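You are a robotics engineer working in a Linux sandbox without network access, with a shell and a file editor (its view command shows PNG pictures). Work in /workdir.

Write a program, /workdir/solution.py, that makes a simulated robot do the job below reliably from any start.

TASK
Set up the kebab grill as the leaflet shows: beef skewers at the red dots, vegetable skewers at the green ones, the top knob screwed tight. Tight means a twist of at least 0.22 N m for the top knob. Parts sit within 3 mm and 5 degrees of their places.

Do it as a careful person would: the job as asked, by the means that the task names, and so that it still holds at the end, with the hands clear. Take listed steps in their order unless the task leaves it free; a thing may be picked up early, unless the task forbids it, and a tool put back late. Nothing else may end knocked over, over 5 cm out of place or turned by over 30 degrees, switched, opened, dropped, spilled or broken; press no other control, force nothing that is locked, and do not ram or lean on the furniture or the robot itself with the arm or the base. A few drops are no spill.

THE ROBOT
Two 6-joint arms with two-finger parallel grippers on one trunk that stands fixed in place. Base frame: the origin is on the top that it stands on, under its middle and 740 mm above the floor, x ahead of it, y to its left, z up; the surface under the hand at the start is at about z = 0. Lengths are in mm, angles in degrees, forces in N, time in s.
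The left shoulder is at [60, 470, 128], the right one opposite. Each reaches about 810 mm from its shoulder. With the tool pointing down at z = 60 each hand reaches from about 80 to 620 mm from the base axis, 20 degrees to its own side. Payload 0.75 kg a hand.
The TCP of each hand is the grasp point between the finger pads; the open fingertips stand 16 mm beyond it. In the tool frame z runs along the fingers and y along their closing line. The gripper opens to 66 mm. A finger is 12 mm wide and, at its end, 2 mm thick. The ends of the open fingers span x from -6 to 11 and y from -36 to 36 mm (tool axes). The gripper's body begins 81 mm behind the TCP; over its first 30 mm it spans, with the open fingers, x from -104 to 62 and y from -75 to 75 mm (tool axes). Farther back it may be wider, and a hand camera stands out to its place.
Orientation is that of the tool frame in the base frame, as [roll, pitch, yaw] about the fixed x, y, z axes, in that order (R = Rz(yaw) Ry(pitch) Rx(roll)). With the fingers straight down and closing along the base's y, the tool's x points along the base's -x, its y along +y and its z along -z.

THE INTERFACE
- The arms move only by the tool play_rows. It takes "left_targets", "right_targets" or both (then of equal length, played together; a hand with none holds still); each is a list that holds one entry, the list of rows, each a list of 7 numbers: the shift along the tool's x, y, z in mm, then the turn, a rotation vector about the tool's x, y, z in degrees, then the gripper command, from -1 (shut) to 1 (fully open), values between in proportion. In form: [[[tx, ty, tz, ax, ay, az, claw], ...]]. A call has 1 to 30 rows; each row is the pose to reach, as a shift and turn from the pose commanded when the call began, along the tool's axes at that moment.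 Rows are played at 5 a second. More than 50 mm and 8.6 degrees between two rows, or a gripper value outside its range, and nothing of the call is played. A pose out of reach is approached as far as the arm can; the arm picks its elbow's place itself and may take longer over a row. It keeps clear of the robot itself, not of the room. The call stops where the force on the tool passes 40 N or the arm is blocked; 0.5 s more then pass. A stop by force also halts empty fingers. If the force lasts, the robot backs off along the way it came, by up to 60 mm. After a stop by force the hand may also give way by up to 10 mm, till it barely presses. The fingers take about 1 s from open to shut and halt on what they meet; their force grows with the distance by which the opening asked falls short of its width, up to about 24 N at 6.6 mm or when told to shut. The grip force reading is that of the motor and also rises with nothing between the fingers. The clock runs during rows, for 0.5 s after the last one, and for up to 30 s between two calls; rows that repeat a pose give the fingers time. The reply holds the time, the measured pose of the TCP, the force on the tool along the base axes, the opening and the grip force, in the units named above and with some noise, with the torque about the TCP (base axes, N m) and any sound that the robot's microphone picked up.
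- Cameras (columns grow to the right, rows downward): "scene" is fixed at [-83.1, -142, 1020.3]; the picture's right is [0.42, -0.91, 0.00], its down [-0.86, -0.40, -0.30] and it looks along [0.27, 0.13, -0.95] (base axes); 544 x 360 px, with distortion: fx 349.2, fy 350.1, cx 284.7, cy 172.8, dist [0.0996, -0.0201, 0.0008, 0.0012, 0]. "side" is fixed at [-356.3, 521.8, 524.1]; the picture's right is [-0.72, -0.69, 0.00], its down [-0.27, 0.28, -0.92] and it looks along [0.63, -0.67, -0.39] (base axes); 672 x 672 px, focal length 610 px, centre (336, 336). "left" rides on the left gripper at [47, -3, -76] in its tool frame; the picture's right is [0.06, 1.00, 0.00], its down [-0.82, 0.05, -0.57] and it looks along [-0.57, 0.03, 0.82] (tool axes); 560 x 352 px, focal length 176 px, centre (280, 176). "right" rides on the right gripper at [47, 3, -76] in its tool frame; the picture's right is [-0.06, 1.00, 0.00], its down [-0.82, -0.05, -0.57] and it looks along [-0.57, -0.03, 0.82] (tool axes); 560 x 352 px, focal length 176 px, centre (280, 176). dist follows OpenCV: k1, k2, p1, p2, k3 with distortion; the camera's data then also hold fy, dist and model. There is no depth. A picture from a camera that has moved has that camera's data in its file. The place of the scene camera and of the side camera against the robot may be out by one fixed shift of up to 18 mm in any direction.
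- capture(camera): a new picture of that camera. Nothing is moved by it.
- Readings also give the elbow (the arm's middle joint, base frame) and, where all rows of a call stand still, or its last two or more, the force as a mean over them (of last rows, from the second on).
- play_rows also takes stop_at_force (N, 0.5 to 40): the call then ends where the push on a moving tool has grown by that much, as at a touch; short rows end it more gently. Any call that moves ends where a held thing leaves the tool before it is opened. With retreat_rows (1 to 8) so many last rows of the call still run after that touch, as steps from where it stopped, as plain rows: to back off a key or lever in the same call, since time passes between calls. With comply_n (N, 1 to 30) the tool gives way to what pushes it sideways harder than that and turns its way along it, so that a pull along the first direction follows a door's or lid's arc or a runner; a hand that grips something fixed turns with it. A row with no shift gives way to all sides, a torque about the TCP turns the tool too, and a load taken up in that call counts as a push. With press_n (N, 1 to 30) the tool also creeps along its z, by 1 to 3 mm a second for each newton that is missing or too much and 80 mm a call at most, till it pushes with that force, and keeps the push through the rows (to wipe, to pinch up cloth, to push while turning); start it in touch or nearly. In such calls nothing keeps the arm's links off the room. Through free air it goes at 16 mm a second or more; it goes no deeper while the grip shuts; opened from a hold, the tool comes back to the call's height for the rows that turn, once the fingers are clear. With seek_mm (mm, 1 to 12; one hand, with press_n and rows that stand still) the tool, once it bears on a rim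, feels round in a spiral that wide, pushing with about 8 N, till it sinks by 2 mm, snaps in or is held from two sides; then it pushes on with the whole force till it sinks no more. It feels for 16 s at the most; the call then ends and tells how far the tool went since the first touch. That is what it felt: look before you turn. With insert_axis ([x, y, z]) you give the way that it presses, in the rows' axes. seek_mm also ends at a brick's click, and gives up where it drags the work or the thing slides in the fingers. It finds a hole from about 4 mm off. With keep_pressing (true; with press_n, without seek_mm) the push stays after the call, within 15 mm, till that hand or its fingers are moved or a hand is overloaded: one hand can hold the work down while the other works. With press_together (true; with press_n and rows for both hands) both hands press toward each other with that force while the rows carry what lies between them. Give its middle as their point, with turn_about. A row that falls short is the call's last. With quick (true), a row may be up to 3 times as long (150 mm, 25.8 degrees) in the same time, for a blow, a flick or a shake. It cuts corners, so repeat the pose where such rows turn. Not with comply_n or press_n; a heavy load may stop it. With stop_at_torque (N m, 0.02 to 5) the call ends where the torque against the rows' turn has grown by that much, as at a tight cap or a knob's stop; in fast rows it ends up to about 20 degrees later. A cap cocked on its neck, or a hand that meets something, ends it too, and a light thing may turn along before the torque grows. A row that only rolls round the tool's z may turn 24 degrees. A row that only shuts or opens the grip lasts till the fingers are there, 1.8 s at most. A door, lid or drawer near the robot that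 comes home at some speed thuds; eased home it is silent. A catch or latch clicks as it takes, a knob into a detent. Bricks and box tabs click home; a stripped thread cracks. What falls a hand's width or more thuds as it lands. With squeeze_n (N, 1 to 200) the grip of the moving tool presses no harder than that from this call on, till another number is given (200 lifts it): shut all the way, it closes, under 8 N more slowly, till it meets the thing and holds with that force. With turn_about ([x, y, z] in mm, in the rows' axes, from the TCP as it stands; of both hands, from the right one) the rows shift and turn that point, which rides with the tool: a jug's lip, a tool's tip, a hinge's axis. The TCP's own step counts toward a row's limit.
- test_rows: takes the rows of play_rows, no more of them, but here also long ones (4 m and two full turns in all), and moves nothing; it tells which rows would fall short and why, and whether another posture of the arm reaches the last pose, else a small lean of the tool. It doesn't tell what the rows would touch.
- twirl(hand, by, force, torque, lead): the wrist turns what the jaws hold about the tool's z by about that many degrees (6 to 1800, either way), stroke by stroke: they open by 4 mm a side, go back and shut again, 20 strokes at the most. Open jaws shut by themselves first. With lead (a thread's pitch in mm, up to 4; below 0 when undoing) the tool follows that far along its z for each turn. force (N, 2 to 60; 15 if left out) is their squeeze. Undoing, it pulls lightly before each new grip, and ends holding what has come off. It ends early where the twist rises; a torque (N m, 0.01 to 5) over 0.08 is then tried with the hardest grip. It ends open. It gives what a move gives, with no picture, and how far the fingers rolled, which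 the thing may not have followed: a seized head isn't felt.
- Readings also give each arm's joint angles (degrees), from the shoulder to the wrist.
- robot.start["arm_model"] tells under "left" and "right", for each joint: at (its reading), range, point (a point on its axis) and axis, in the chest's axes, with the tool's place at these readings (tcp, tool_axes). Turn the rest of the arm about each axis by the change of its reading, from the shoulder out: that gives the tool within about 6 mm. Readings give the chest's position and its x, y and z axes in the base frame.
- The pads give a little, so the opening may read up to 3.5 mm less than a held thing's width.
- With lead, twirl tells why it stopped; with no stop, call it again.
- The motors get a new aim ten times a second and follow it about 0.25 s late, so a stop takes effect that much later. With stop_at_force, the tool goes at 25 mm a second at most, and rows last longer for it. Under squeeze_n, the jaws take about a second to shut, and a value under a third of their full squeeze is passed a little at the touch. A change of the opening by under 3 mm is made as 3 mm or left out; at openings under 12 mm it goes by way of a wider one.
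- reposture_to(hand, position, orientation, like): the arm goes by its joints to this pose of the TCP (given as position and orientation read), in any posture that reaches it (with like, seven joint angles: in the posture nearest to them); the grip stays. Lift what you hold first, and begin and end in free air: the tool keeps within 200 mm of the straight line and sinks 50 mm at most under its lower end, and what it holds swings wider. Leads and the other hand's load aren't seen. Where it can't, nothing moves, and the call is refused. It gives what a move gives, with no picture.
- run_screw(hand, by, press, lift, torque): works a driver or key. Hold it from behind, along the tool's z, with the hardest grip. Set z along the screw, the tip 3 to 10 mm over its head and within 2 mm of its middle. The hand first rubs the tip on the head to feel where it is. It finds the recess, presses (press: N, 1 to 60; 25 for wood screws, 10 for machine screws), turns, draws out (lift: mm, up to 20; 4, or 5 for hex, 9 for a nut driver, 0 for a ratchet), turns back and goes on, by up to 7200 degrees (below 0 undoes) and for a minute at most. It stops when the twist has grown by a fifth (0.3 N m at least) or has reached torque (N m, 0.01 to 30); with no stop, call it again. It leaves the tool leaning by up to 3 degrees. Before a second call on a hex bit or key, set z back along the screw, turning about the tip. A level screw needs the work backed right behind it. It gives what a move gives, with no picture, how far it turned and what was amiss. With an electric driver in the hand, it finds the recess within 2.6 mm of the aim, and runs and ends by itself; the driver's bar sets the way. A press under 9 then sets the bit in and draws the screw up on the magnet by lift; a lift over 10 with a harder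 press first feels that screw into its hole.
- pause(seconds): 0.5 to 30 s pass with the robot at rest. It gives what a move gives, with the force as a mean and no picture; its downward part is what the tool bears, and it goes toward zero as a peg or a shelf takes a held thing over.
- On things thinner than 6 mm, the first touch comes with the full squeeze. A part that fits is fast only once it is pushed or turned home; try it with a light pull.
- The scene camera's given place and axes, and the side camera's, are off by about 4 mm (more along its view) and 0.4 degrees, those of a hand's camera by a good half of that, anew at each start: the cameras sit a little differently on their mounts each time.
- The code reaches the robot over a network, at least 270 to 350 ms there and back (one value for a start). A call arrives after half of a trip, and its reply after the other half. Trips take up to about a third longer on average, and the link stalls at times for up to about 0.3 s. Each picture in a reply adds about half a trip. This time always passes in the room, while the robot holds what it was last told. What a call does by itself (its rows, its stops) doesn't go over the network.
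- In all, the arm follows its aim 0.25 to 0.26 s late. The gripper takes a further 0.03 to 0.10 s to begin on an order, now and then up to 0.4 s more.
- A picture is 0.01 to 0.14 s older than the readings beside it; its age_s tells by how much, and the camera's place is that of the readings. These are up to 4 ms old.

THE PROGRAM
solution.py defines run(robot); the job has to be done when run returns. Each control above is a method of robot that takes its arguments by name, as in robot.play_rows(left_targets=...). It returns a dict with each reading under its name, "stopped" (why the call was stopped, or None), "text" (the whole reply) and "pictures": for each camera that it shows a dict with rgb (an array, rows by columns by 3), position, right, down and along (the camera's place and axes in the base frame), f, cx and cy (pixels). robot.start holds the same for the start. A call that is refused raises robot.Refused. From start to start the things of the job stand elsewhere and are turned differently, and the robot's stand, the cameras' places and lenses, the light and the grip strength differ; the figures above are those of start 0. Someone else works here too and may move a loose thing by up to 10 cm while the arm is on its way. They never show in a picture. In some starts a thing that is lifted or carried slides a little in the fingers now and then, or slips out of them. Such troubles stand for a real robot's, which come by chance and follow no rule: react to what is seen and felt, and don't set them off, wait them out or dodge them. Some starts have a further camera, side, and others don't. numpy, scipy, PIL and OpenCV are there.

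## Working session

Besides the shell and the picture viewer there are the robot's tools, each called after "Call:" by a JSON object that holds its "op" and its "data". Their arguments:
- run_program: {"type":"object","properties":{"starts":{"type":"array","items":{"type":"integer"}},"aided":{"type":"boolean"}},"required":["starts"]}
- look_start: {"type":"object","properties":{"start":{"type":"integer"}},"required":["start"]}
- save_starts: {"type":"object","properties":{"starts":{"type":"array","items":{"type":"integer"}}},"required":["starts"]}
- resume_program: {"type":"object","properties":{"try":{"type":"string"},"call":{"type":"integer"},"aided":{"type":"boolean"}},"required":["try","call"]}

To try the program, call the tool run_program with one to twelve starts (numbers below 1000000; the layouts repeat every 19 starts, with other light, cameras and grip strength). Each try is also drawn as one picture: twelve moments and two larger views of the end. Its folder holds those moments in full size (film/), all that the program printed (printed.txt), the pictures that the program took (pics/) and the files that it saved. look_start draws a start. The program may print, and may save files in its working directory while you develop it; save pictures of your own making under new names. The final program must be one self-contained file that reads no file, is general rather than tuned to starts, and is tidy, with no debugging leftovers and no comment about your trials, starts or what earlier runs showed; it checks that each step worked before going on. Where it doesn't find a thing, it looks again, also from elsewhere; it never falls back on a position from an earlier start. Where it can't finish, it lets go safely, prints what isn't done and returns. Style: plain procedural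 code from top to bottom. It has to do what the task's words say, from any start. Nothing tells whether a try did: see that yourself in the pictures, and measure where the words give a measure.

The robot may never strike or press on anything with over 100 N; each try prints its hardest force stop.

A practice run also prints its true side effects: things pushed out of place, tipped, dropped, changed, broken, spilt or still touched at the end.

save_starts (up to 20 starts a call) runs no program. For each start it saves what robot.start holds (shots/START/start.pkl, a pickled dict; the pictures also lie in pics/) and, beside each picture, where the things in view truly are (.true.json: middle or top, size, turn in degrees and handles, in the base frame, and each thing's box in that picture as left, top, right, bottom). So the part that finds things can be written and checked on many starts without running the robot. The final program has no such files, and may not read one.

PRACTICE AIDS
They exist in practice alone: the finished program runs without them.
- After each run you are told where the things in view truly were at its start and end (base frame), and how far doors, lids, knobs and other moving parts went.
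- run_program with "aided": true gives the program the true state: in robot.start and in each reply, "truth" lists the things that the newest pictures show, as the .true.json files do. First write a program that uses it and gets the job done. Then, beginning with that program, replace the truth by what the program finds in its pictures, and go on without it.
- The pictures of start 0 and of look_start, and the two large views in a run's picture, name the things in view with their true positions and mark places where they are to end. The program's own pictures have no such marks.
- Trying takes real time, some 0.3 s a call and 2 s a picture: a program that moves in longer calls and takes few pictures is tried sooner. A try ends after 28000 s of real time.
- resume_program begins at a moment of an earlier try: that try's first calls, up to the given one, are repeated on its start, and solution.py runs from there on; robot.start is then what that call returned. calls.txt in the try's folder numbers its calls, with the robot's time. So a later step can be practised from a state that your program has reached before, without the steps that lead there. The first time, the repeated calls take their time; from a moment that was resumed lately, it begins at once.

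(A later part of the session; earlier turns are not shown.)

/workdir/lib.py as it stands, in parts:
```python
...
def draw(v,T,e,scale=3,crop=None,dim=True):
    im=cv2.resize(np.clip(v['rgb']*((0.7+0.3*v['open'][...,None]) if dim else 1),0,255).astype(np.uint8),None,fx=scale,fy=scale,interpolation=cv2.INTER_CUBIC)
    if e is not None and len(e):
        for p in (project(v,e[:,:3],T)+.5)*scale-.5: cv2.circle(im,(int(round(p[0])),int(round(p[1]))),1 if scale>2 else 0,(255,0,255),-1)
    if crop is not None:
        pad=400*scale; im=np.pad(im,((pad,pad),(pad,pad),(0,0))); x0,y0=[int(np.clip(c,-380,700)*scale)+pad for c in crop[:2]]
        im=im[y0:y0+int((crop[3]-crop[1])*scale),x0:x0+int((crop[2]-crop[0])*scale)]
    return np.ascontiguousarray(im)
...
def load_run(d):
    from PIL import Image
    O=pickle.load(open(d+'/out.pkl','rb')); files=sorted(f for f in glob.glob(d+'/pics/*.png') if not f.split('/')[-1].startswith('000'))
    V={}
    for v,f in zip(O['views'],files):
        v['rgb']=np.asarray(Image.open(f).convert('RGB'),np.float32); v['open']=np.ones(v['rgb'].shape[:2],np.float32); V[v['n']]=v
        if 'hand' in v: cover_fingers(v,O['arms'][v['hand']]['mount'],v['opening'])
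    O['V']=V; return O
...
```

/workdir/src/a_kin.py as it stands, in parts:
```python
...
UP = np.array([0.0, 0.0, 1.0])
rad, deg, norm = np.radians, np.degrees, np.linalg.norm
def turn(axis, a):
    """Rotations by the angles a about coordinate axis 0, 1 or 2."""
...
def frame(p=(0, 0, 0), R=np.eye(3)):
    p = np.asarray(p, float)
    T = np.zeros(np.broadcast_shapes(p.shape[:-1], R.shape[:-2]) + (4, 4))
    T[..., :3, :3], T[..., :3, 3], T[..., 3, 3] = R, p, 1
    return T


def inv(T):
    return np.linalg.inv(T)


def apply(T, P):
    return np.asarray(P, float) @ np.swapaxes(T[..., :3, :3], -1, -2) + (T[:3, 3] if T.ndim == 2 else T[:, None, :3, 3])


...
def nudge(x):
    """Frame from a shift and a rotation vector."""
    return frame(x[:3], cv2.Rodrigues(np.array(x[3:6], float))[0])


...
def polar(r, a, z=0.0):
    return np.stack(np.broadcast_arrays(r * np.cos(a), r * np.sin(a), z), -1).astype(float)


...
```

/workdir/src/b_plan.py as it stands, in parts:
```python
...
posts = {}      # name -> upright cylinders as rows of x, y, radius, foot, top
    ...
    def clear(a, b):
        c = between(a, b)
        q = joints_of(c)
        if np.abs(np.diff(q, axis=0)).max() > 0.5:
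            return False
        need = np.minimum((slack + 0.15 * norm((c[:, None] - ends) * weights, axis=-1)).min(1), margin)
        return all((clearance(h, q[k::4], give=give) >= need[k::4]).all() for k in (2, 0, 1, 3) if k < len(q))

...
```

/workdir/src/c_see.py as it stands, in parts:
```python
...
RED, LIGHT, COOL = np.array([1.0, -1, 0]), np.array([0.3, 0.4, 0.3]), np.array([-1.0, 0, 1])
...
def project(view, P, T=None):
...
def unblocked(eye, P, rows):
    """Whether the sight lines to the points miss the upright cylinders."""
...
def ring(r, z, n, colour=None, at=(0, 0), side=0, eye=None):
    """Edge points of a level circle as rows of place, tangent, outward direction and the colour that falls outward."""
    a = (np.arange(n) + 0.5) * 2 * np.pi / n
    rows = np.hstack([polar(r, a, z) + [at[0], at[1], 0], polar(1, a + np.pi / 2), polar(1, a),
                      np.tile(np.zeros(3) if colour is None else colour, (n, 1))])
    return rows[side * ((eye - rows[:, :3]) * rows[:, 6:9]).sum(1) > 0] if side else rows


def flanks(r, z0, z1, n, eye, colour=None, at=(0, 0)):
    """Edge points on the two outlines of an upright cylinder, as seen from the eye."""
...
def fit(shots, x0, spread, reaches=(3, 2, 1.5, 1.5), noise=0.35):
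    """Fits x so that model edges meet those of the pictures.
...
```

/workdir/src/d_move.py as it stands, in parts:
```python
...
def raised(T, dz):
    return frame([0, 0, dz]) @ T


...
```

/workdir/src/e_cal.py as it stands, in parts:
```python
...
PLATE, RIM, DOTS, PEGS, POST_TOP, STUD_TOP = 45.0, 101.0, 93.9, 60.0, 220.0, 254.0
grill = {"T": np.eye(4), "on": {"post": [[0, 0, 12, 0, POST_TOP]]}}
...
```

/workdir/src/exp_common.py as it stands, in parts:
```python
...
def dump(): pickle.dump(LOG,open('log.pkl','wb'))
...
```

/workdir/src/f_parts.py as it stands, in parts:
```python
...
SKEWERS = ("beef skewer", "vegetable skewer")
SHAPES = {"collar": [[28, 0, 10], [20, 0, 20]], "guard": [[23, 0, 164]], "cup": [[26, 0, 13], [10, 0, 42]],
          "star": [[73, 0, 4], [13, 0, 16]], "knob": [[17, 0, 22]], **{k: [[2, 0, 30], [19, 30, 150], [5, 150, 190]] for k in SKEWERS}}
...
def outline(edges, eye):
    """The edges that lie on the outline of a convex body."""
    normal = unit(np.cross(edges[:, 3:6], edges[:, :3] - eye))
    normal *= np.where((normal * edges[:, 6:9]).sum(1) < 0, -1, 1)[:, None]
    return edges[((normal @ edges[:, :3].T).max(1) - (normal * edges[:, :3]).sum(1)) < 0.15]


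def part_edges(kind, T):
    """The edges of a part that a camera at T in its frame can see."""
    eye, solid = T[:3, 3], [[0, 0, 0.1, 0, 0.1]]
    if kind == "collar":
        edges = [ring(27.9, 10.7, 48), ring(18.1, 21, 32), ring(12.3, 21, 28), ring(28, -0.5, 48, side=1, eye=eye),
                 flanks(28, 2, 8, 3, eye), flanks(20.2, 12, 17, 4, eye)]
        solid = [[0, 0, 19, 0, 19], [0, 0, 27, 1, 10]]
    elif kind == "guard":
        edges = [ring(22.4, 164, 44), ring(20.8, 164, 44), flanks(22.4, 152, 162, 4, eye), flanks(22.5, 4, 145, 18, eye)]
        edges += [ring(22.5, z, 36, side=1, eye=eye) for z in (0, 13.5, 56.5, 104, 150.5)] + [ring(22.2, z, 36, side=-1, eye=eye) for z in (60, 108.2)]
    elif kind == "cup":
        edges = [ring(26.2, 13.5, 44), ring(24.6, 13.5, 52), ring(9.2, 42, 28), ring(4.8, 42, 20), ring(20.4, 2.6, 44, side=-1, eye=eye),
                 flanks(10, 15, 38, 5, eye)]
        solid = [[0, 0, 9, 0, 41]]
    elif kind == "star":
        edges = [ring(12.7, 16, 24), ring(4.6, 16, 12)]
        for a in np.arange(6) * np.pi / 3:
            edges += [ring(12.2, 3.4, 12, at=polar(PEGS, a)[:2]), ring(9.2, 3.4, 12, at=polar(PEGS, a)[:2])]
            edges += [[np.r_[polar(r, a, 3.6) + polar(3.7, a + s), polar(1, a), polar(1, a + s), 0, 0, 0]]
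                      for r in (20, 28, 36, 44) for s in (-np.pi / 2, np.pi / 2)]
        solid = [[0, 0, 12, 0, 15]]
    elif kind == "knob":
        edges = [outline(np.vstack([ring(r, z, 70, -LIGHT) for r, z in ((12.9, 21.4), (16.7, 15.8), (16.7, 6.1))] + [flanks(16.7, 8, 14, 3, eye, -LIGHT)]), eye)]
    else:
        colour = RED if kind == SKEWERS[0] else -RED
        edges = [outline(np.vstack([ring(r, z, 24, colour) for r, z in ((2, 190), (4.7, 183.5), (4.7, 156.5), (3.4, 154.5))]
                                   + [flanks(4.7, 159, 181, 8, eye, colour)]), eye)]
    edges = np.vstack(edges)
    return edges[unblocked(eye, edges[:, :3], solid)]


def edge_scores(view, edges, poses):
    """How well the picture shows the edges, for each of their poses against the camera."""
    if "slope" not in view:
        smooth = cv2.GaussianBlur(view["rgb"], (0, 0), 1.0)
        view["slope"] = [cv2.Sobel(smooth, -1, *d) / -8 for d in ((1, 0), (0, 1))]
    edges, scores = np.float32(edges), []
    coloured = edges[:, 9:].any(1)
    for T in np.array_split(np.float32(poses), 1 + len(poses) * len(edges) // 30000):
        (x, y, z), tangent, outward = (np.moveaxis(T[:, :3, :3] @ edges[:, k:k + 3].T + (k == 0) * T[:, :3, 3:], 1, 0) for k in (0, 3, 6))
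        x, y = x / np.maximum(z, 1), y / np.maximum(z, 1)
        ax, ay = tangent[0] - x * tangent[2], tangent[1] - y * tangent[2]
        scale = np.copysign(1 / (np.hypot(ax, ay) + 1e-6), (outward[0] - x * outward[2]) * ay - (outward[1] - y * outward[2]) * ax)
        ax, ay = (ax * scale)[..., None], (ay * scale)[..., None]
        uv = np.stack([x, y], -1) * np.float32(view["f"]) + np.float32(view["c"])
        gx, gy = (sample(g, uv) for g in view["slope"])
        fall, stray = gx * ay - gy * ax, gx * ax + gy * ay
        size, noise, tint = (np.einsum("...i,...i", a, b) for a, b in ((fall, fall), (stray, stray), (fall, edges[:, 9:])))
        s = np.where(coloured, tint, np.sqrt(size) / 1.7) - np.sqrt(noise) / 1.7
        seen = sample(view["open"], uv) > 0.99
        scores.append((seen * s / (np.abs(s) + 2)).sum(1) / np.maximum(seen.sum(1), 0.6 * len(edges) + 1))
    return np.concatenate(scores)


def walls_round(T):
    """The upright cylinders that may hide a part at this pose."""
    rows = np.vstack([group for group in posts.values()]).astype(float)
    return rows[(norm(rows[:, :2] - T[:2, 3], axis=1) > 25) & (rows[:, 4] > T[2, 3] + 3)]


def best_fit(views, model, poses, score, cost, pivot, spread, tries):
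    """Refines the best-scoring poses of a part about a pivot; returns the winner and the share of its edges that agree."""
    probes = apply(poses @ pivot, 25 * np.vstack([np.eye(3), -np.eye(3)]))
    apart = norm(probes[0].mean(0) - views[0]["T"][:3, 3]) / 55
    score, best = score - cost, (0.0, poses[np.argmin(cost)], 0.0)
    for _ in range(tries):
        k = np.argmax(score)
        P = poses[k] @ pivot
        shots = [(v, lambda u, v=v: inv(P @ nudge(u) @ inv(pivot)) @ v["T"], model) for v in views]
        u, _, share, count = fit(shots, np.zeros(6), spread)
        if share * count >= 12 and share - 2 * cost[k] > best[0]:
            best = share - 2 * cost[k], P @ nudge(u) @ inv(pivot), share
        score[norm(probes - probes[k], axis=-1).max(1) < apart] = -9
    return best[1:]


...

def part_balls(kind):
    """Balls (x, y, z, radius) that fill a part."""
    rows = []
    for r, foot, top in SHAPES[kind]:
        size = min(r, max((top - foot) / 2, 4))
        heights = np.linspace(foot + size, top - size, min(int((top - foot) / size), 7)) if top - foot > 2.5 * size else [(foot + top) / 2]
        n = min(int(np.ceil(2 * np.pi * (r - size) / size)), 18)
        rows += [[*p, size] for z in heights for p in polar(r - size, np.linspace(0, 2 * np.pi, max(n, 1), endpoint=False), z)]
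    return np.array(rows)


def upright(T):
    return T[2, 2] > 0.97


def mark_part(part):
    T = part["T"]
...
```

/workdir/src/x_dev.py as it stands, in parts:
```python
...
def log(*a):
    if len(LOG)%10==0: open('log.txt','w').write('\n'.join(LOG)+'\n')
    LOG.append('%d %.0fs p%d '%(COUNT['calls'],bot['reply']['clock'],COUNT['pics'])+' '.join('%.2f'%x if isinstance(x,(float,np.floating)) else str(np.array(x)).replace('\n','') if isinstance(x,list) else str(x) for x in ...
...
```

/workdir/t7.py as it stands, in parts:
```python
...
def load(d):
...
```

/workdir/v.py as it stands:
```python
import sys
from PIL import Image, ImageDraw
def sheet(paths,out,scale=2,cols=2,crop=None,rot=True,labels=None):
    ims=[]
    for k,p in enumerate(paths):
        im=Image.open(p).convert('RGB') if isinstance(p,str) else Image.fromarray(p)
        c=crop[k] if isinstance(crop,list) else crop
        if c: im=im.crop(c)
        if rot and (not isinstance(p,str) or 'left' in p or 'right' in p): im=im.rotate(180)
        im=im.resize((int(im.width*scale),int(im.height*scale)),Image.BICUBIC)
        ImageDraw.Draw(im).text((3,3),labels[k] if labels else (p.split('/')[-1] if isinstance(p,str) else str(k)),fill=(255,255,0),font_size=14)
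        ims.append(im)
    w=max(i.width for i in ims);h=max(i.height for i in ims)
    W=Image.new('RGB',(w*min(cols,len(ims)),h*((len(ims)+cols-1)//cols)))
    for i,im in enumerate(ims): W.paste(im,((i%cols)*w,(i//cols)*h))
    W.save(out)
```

View /workdir/view/a.png

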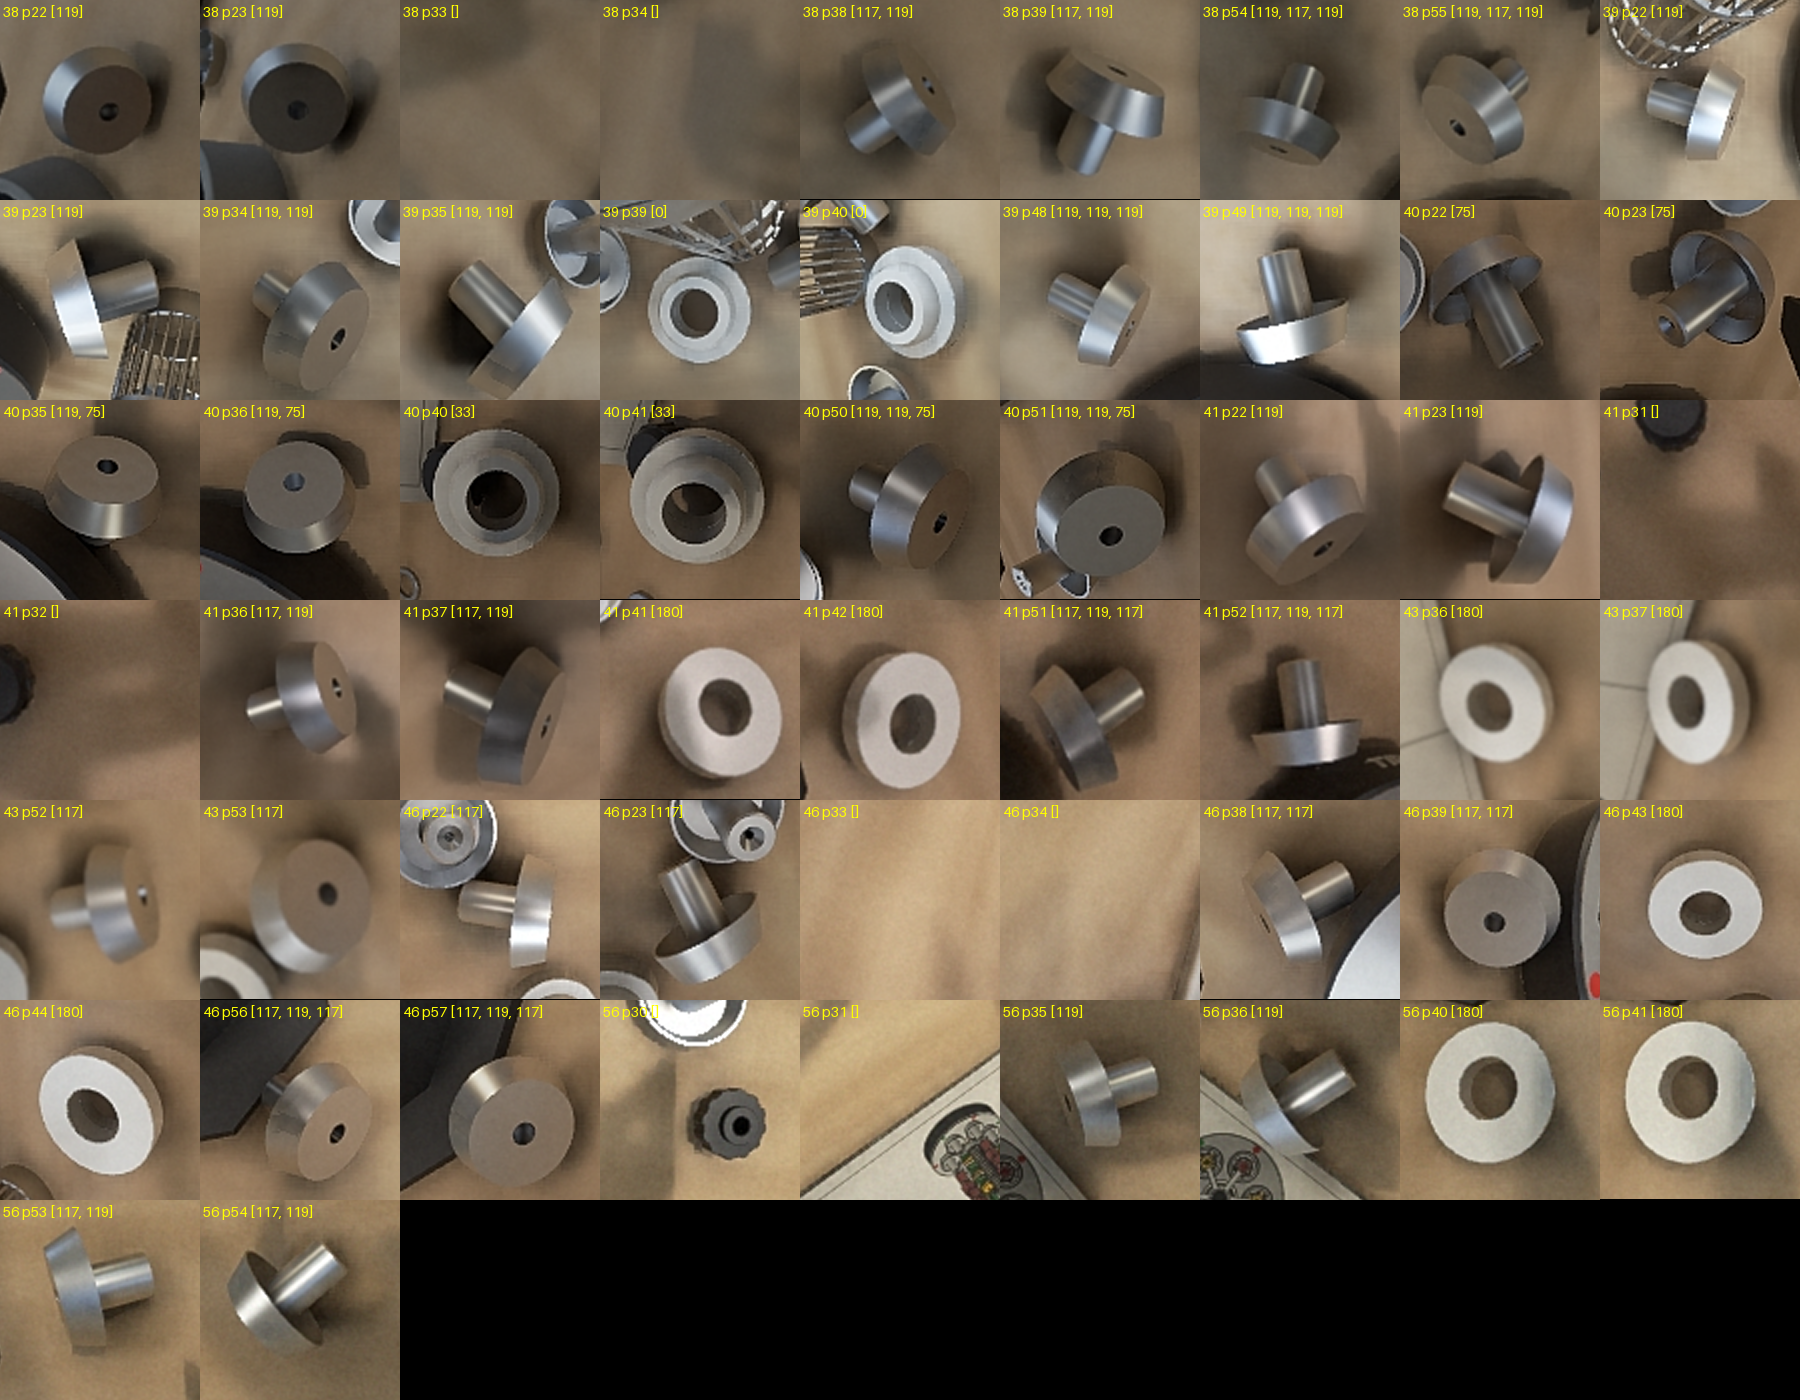

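```bash
cd /workdir && cp -r src bak/src_010b && python - <<'EOF'
s=open('src/f_parts.py').read()
a=s.index('def part_edges'); b=s.index('def edge_scores')
s=s[:a]+'''def part_edges(kind, T):
    """The edges of a part that a camera at T in its frame can see."""
    eye, solid = T[:3, 3], [[0, 0, 0.1, 0, 0.1]]
    above = eye[2] > 13 + 0.4 * norm(eye[:2])
    if kind == "collar":
        edges = [ring(27.9, 10.7, 48), ring(18.1, 21, 32), ring(12.3, 21, 28), ring(28, -0.5, 48, side=int(above), eye=eye),
                 ring(12.3, 0, 28), flanks(28, 2, 8, 3, eye), flanks(20.2, 12, 17, 4, eye)]
        solid = [[0, 0, 19, 0.1, 19], [0, 0, 27, 1, 10]]
    elif kind == "guard":
        edges = [ring(22.4, 164, 44), ring(20.8, 164, 44), flanks(22.4, 152, 162, 4, eye), flanks(22.5, 4, 145, 18, eye)]
        edges += [ring(22.5, z, 36, side=1, eye=eye) for z in (0, 13.5, 56.5, 104, 150.5)]
        edges += [ring(22.2, z, 36, side=-1, eye=eye) for z in (60, 108.2)]
    elif kind == "cup":
        edges = [ring(26.2, 13.5, 44), ring(9.2, 42, 28), ring(4.8, 42, 20), flanks(10, 15, 38, 5 if above else 9, eye)]
        edges += [ring(24.6, 13.5, 52), ring(20.4, 2.6, 44, side=-1, eye=eye)] if above else [ring(21.5, 0, 40), ring(3.7, 0, 14)]
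        solid = [[0, 0, 9, 0.5, 41]] + [[0, 0, 20.5, 0.5, 13], [0, 0, 23.5, 7, 13]] * (not above)
    elif kind == "star":
        edges = [ring(12.7, 16, 24), ring(4.6, 16, 12)]
        for a in np.arange(6) * np.pi / 3:
            edges += [ring(12.2, 3.4, 12, at=polar(PEGS, a)[:2]), ring(9.2, 3.4, 12, at=polar(PEGS, a)[:2])]
            edges += [[np.r_[polar(r, a, 3.6) + polar(3.7, a + s), polar(1, a), polar(1, a + s), 0, 0, 0]]
                      for r in (20, 28, 36, 44) for s in (-np.pi / 2, np.pi / 2)]
        solid = [[0, 0, 12, 0, 15]]
    elif kind == "knob":
        hull = [ring(r, z, 50, -LIGHT) for r, z in ((12.9, 21.4), (KR, 15.8), (KR, 6.1), (8, 0))] + [flanks(KR, 8, 14, 3, eye, -LIGHT)]
        edges = [outline(np.vstack(hull), eye), ring(KT, KZ, 40) if above else ring(4, 0, 12)]
    else:
        colour = RED if kind == SKEWERS[0] else -RED
        hull = [ring(r, z, 24, colour) for r, z in ((2, 190), (4.7, 183.5), (4.7, 156.5), (3.4, 154.5))]
        edges = [outline(np.vstack(hull + [flanks(4.7, 159, 181, 8, eye, colour)]), eye)]
    edges = np.vstack(edges)
    return edges[unblocked(eye, edges[:, :3], solid)]


KR, KT, KZ = 16.3, 12.9, 21.4


'''+s[b:]
a=s.index('def best_fit'); b=s.index('def part_balls')
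s=s[:a]+'''def best_fit(views, model, poses, score, cost, middle, spread, tries):
    """Refines the best-scoring poses of a part about a point of its axis; returns the winner and the share of its edges that agree."""
    probes = apply(poses, middle * UP + 25 * np.vstack([np.eye(3), -np.eye(3)]))
    apart = norm(probes[0].mean(0) - views[0]["T"][:3, 3]) / 55
    score, best = score - cost, (0.0, poses[np.argmin(cost)], 0.0)
    for _ in range(tries):
        k = np.argmax(score)
        pivot, doubt = spread(poses[k])
        P = frame(probes[k].mean(0), pivot)
        rest = inv(poses[k]) @ P
        shots = [(v, lambda u, v=v: rest @ inv(P @ nudge(u)) @ v["T"], lambda C, v=v: model(v, C)) for v in views]
        u, _, share, count = fit(shots, np.zeros(6), doubt)
        if share * count >= 12 and share - 2 * cost[k] > best[0]:
            best = share - 2 * cost[k], P @ nudge(u) @ inv(rest), share
        score[norm(probes - probes[k], axis=-1).max(1) < apart] = -9
    return best[1:]


def upright(T):
    return T[2, 2] > 0.99


def shifted(T, reach, step):
    """The pose moved to each point of a level grid."""
    shifts = np.arange(-(reach // step), reach // step + 1) * step
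    return frame(np.stack(np.meshgrid(shifts, shifts, 0.0), -1).reshape(-1, 3) + T[:3, 3], T[:3, :3])


def locate(views, kind, starts, reach, rise=0.2, tries=4):
    """Looks for a part within reach of one or more supposed poses; returns its pose and the share of its edges that agree."""
    starts, middle = starts.reshape(-1, 4, 4), 172 if kind in SKEWERS else SHAPES[kind][-1][2] / 2
    if kind == "star":
        starts = (starts[:, None] @ frame(R=turn(2, rad(np.arange(-30, 30, 3) if reach > 9 else np.arange(-8, 9, 2))))).reshape(-1, 4, 4)
    walls = walls_round(starts[0])

    def model(view, C):
        edges = part_edges(kind, C)
        return edges[unblocked(view["T"][:3, 3], apply(view["T"] @ inv(C), edges[:, :3]), walls)]

    def spread(T):
        return np.eye(3), [3, 3, rise, 1e-4, 1e-4, 0.05 if kind == "star" else 1e-4] if upright(T) else [3, 3, 2, 0.04, 0.04, 0.08]

    step = min(norm(v["T"][:3, 3] - apply(starts[0], [0, 0, SHAPES[kind][-1][2]])) for v in views) / 100
    poses = np.array([shifted(T, reach, step) for T in starts])
    score = [np.mean([edge_scores(v, model(v, inv(T) @ v["T"]), inv(v["T"]) @ grid) for v in views], 0) for T, grid in zip(starts, poses)]
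    cost = 0.014 / max(reach, 14) * norm(poses[..., :3, 3] - starts[:, None, :3, 3], axis=-1)
    return best_fit(views, model, poses.reshape(-1, 4, 4), np.ravel(score), cost.ravel(), middle, spread, tries)


'''+s[b:]
s=s.replace('''def upright(T):
    return T[2, 2] > 0.97


''','')
open('src/f_parts.py','w').write(s)
EOF
cat > t64.py <<'EOF'
from lib import *
import re
# knob views with a rough pose
K=[]
for d in ('runs/009_start23','runs/009_start33','runs/010_start47','runs/010_start49','runs/010_start38','runs/010_start39','runs/010_start40','runs/010_start41','runs/010_start46','runs/010_start56'):
    O=load_run(d); L=open(d+'/log.txt').read().split('\n')
    S=pickle.loads(O['states'][min(O['states'])]); kn=[p for p in S['parts'] if p['kind']=='knob']
    for l in L:
        w=l.split()
        if len(w)<5: continue
        if not w[2].startswith('p') or not w[2][1:].isdigit(): continue
        n=int(w[2][1:])
        if w[3]=='locate' and w[4]=='knob' and kn: K.append((d[-2:],n,'table',O['V'][n],kn[0]['T']))
        if w[3]=='hold' and w[4]=='knob': v=O['V'][n]; K.append((d[-2:],n,'held',v,v['tool']@inv(v['G1'])))
        if w[3]=='knob' and w[4]=='at': K.append((d[-2:],n,'stud',O['V'][n],O['grill']['T']@frame([0,0,241])))
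pickle.dump(K,open('/tmp/knob.pkl','wb')); print(len(K))
EOF
python t64.py; cat > t65.py <<'EOF'
exec(open('lib.py').read())
K=pickle.load(open('/tmp/knob.pkl','rb')); ims=[];labs=[]
for s,n,w,v,T in K:
    starts=raised(T,0)[None] if w!='stud' else np.array([raised(T,z) for z in (-5,0,5)])
    T1,sh=locate([v],'knob',starts,8 if w=='table' else 4,0.2 if w=='table' else 3)
    C=inv(T1)@v['T']; uv=project(v,apply(T1,[0,0,12])); r=28*176/norm(C[:3,3]-[0,0,12])
    im=draw(v,C,part_edges('knob',C),5,(uv[0]-r,uv[1]-r,uv[0]+r,uv[1]+r),False); ims.append(cv2.resize(np.clip((im/255.)**.6*255,0,255).astype(np.uint8),(230,230))); labs.append('%s p%d %s %.2f z%.1f'%(s,n,w,sh,T1[2,3]))
sheet(ims,'view/a.png',1,8,rot=False,labels=labs)
EOF
python t65.py
```

```text
34
```

View /workdir/view/a.png

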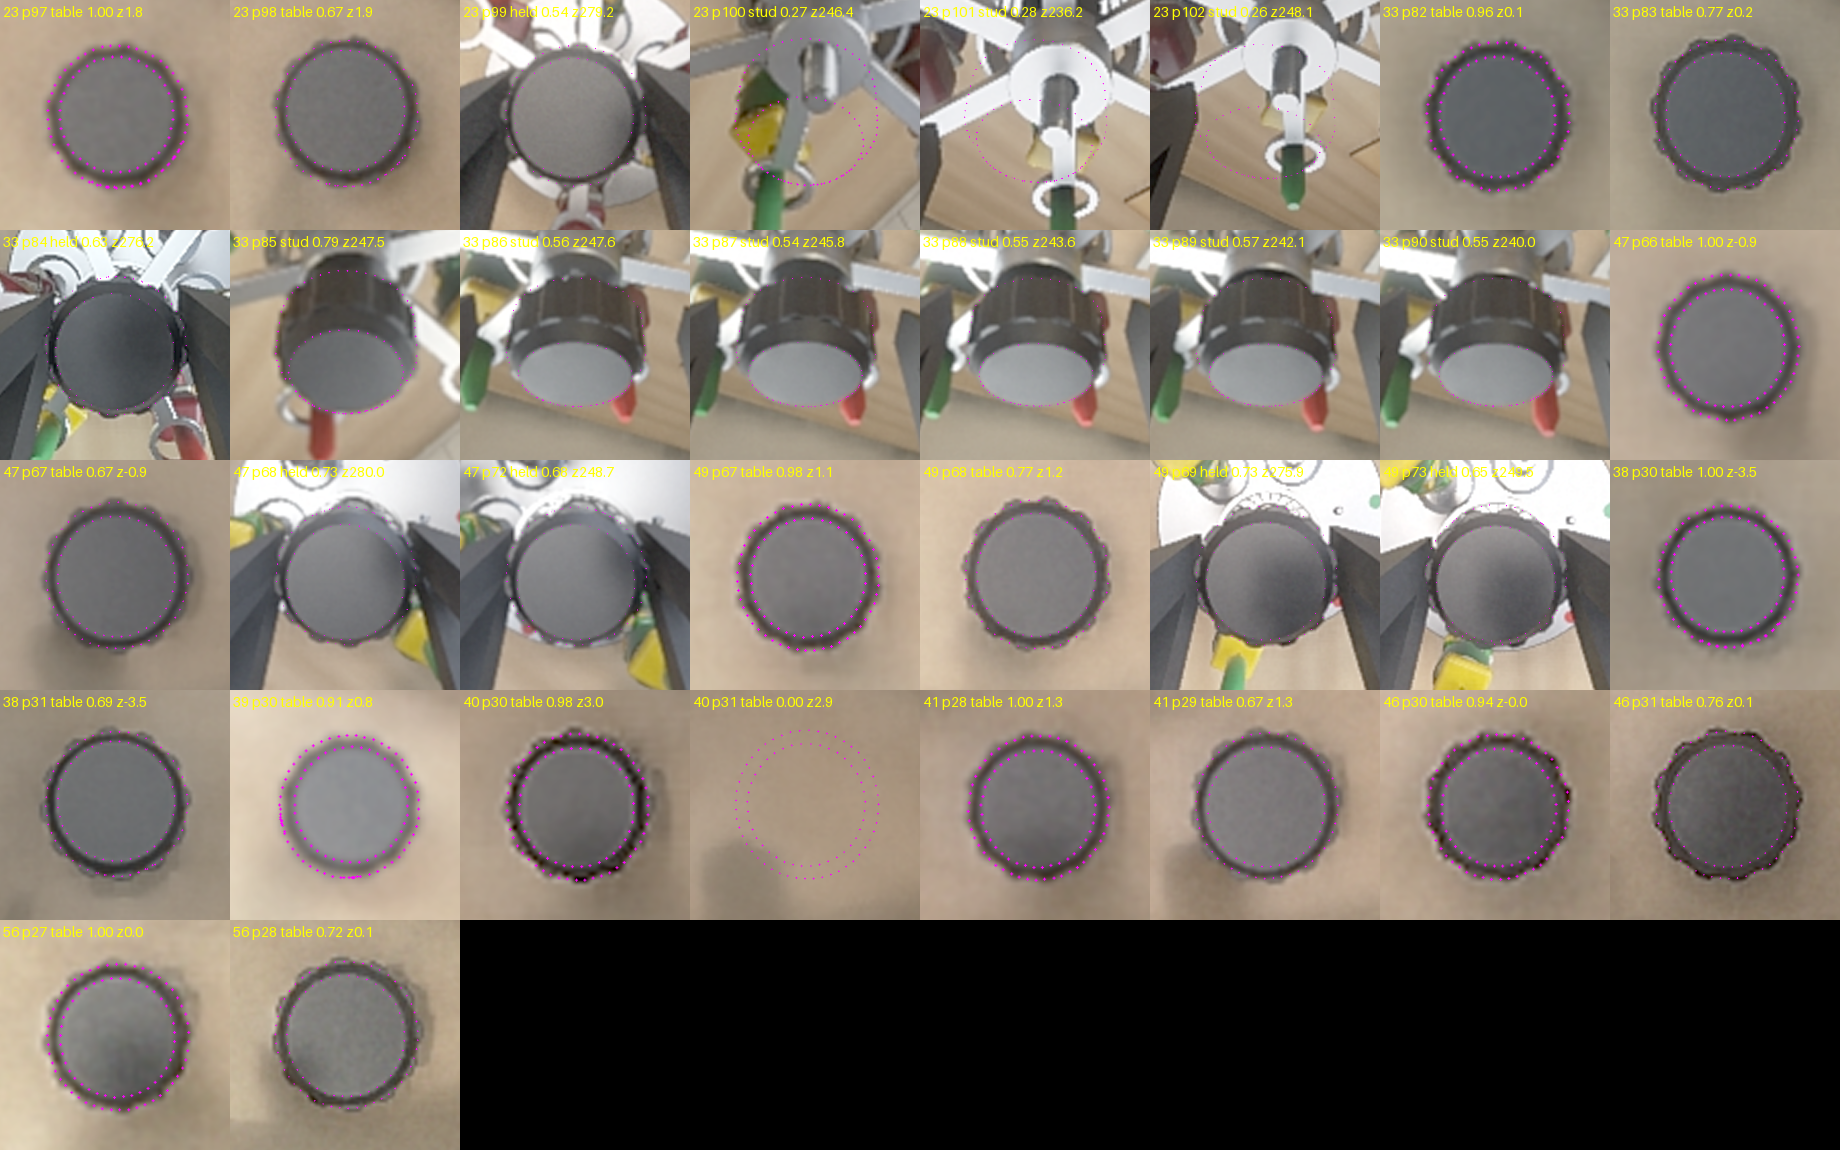

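```bash
cd /workdir && cat > t66.py <<'EOF'
exec(open('lib.py').read())
K=pickle.load(open('/tmp/knob.pkl','rb'))
for KR,KT in ((16.3,12.9),(16.0,12.9),(16.6,12.9),(16.3,12.6),(16.3,13.2)):
    Z=[];S={'table':[],'held':[],'stud':[]}
    for s,n,w,v,T in K:
        if (s=='23' and w=='stud') or (s,n)==('40',31): continue
        if w=='table': T=T.copy(); T[2,3]=0
        starts=raised(T,0)[None] if w!='stud' else np.array([raised(T,z) for z in (-5,0,5)])
        T1,sh=locate([v],'knob',starts,8 if w=='table' else 4,10)
        S[w].append(sh)
        if w=='table': Z.append(T1[2,3])
    print(KR,KT,{k:round(np.mean(x),2) for k,x in S.items()},np.round(Z,1))
EOF
python t66.py; cat > t67.py <<'EOF'
exec(open('lib.py').read())
# placed views: z free
for d in sorted(glob.glob('runs/009_start*'))+['runs/010_start47','runs/010_start49']:
    try: O=load_run(d)
    except Exception: continue
    L=open(d+'/log.txt').read().split('\n'); out=[]; place=None
    for l in L:
        w=l.split()
        if len(w)<5 or not w[2][1:].isdigit(): continue
        if w[3]=='MOUNT': place=[x for x in w[4:8]]; place=place[3] if 'skewer' in l else place[2]
        if w[3]=='PLACED':
            n=int(w[2][1:]); kind=w[4]+(' skewer' if 'skewer' in l else ''); later=[k for k in sorted(O['states']) if k>=int(w[0])]
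            if not later or 'skewer' in kind: continue
            S=pickle.loads(O['states'][later[0]]); posts.clear(); posts.update(S['posts']); grill.update(S['grill'])
            name=' '.join(w[4:6]); seat=[p for p in S['parts'] if p['name']==name][0]['T']
            T,sh=locate([O['V'][n]],kind,np.array([raised(seat,z) for z in (0,5,10,15)]),2,5)
            out.append('%s %.2f %.1f,%.1f'%(kind[:2],sh,norm((T-seat)[:2,3]),(T-seat)[2,3]))
    print(d[-2:],' | '.join(out))
EOF
python t67.py
```

```text
16.3 12.9 {'table': np.float64(0.85), 'held': np.float64(0.65), 'stud': np.float64(0.59)} [ 1.1  4.5  4.2  2.9  1.2  3.7  2.5  2.  -4.6 -0.4 13.6  5.2  5.   4.3  4.4  1.8  1.9  2.6]
16.0 12.9 {'table': np.float64(0.87), 'held': np.float64(0.65), 'stud': np.float64(0.56)} [ 3.8  4.2  4.7  3.3  2.9  2.8  3.1  2.1 -1.3 -0.6 14.6  6.7  6.3  6.4  5.   2.5  3.4  2.3]
16.6 12.9 {'table': np.float64(0.8), 'held': np.float64(0.59), 'stud': np.float64(0.59)} [-2.1  3.5  3.3  3.5 -1.1  3.9  2.2  2.8 -7.9  0.6 17.3  7.2  0.4  3.5  3.   2.5  3.2  3.1]
16.3 12.6 {'table': np.float64(0.77), 'held': np.float64(0.61), 'stud': np.float64(0.59)} [ 1.8  7.5  7.8  6.5  2.7  6.7  6.8  5.6 -3.9  2.5 20.6 11.9  4.1  5.3  7.3  5.5  7.5  6. ]
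16.3 13.2 {'table': np.float64(0.87), 'held': np.float64(0.67), 'stud': np.float64(0.52)} [-0.4  1.3  0.3  0.5 -1.5 -0.2 -1.4 -0.6 -5.7 -3.4 10.5  2.2  1.7  3.4  0.5 -0.3 -1.1 -0.4]
20 co 0.67 1.1,0.6 | gu 0.75 1.2,3.5 | cu 0.84 0.7,0.4 | cu 0.82 0.4,0.0 | cu 0.75 0.5,-2.2 | cu 0.89 1.4,0.2 | cu 0.79 1.0,-1.2
21 
23 co 0.76 0.4,0.7 | gu 0.75 1.7,2.1 | cu 0.93 0.0,0.2 | cu 0.93 0.3,0.1 | cu 0.90 0.5,-0.7 | cu 0.96 0.7,-0.2 | cu 0.89 0.7,-0.9 | cu 0.90 0.6,-0.7 | st 0.83 1.1,2.2
33 co 0.78 0.5,1.3 | gu 0.75 2.1,3.4 | cu 0.95 0.9,-0.6 | cu 0.93 0.5,0.4 | cu 0.91 0.6,0.7 | cu 0.94 0.6,0.6 | cu 0.89 0.4,0.4 | cu 0.93 0.5,0.5 | st 0.72 0.2,2.2
34 co 0.81 1.3,0.6 | gu 0.65 1.3,-0.3 | cu 0.93 1.1,0.0 | cu 0.93 0.9,0.1 | cu 0.93 0.5,-1.1 | cu 0.91 0.3,-0.4 | cu 0.96 0.2,-0.7 | cu 0.88 0.9,-0.6
35 co 0.71 1.0,0.1 | gu 0.58 1.7,-2.5 | cu 0.87 0.5,0.4 | cu 0.96 0.6,-0.1 | cu 0.91 0.7,-0.7 | cu 0.92 0.1,-0.3 | cu 0.94 0.3,-0.5 | cu 0.93 0.3,-1.0 | st 0.86 1.5,3.9
36 co 0.80 2.1,0.4 | gu 0.81 1.3,2.1 | cu 0.91 0.4,-0.6 | cu 0.88 0.8,-0.9 | cu 0.93 0.5,-0.2 | cu 0.93 0.6,-0.8 | cu 0.92 0.7,-0.5 | cu 0.92 0.3,-0.6
47 
49 
```

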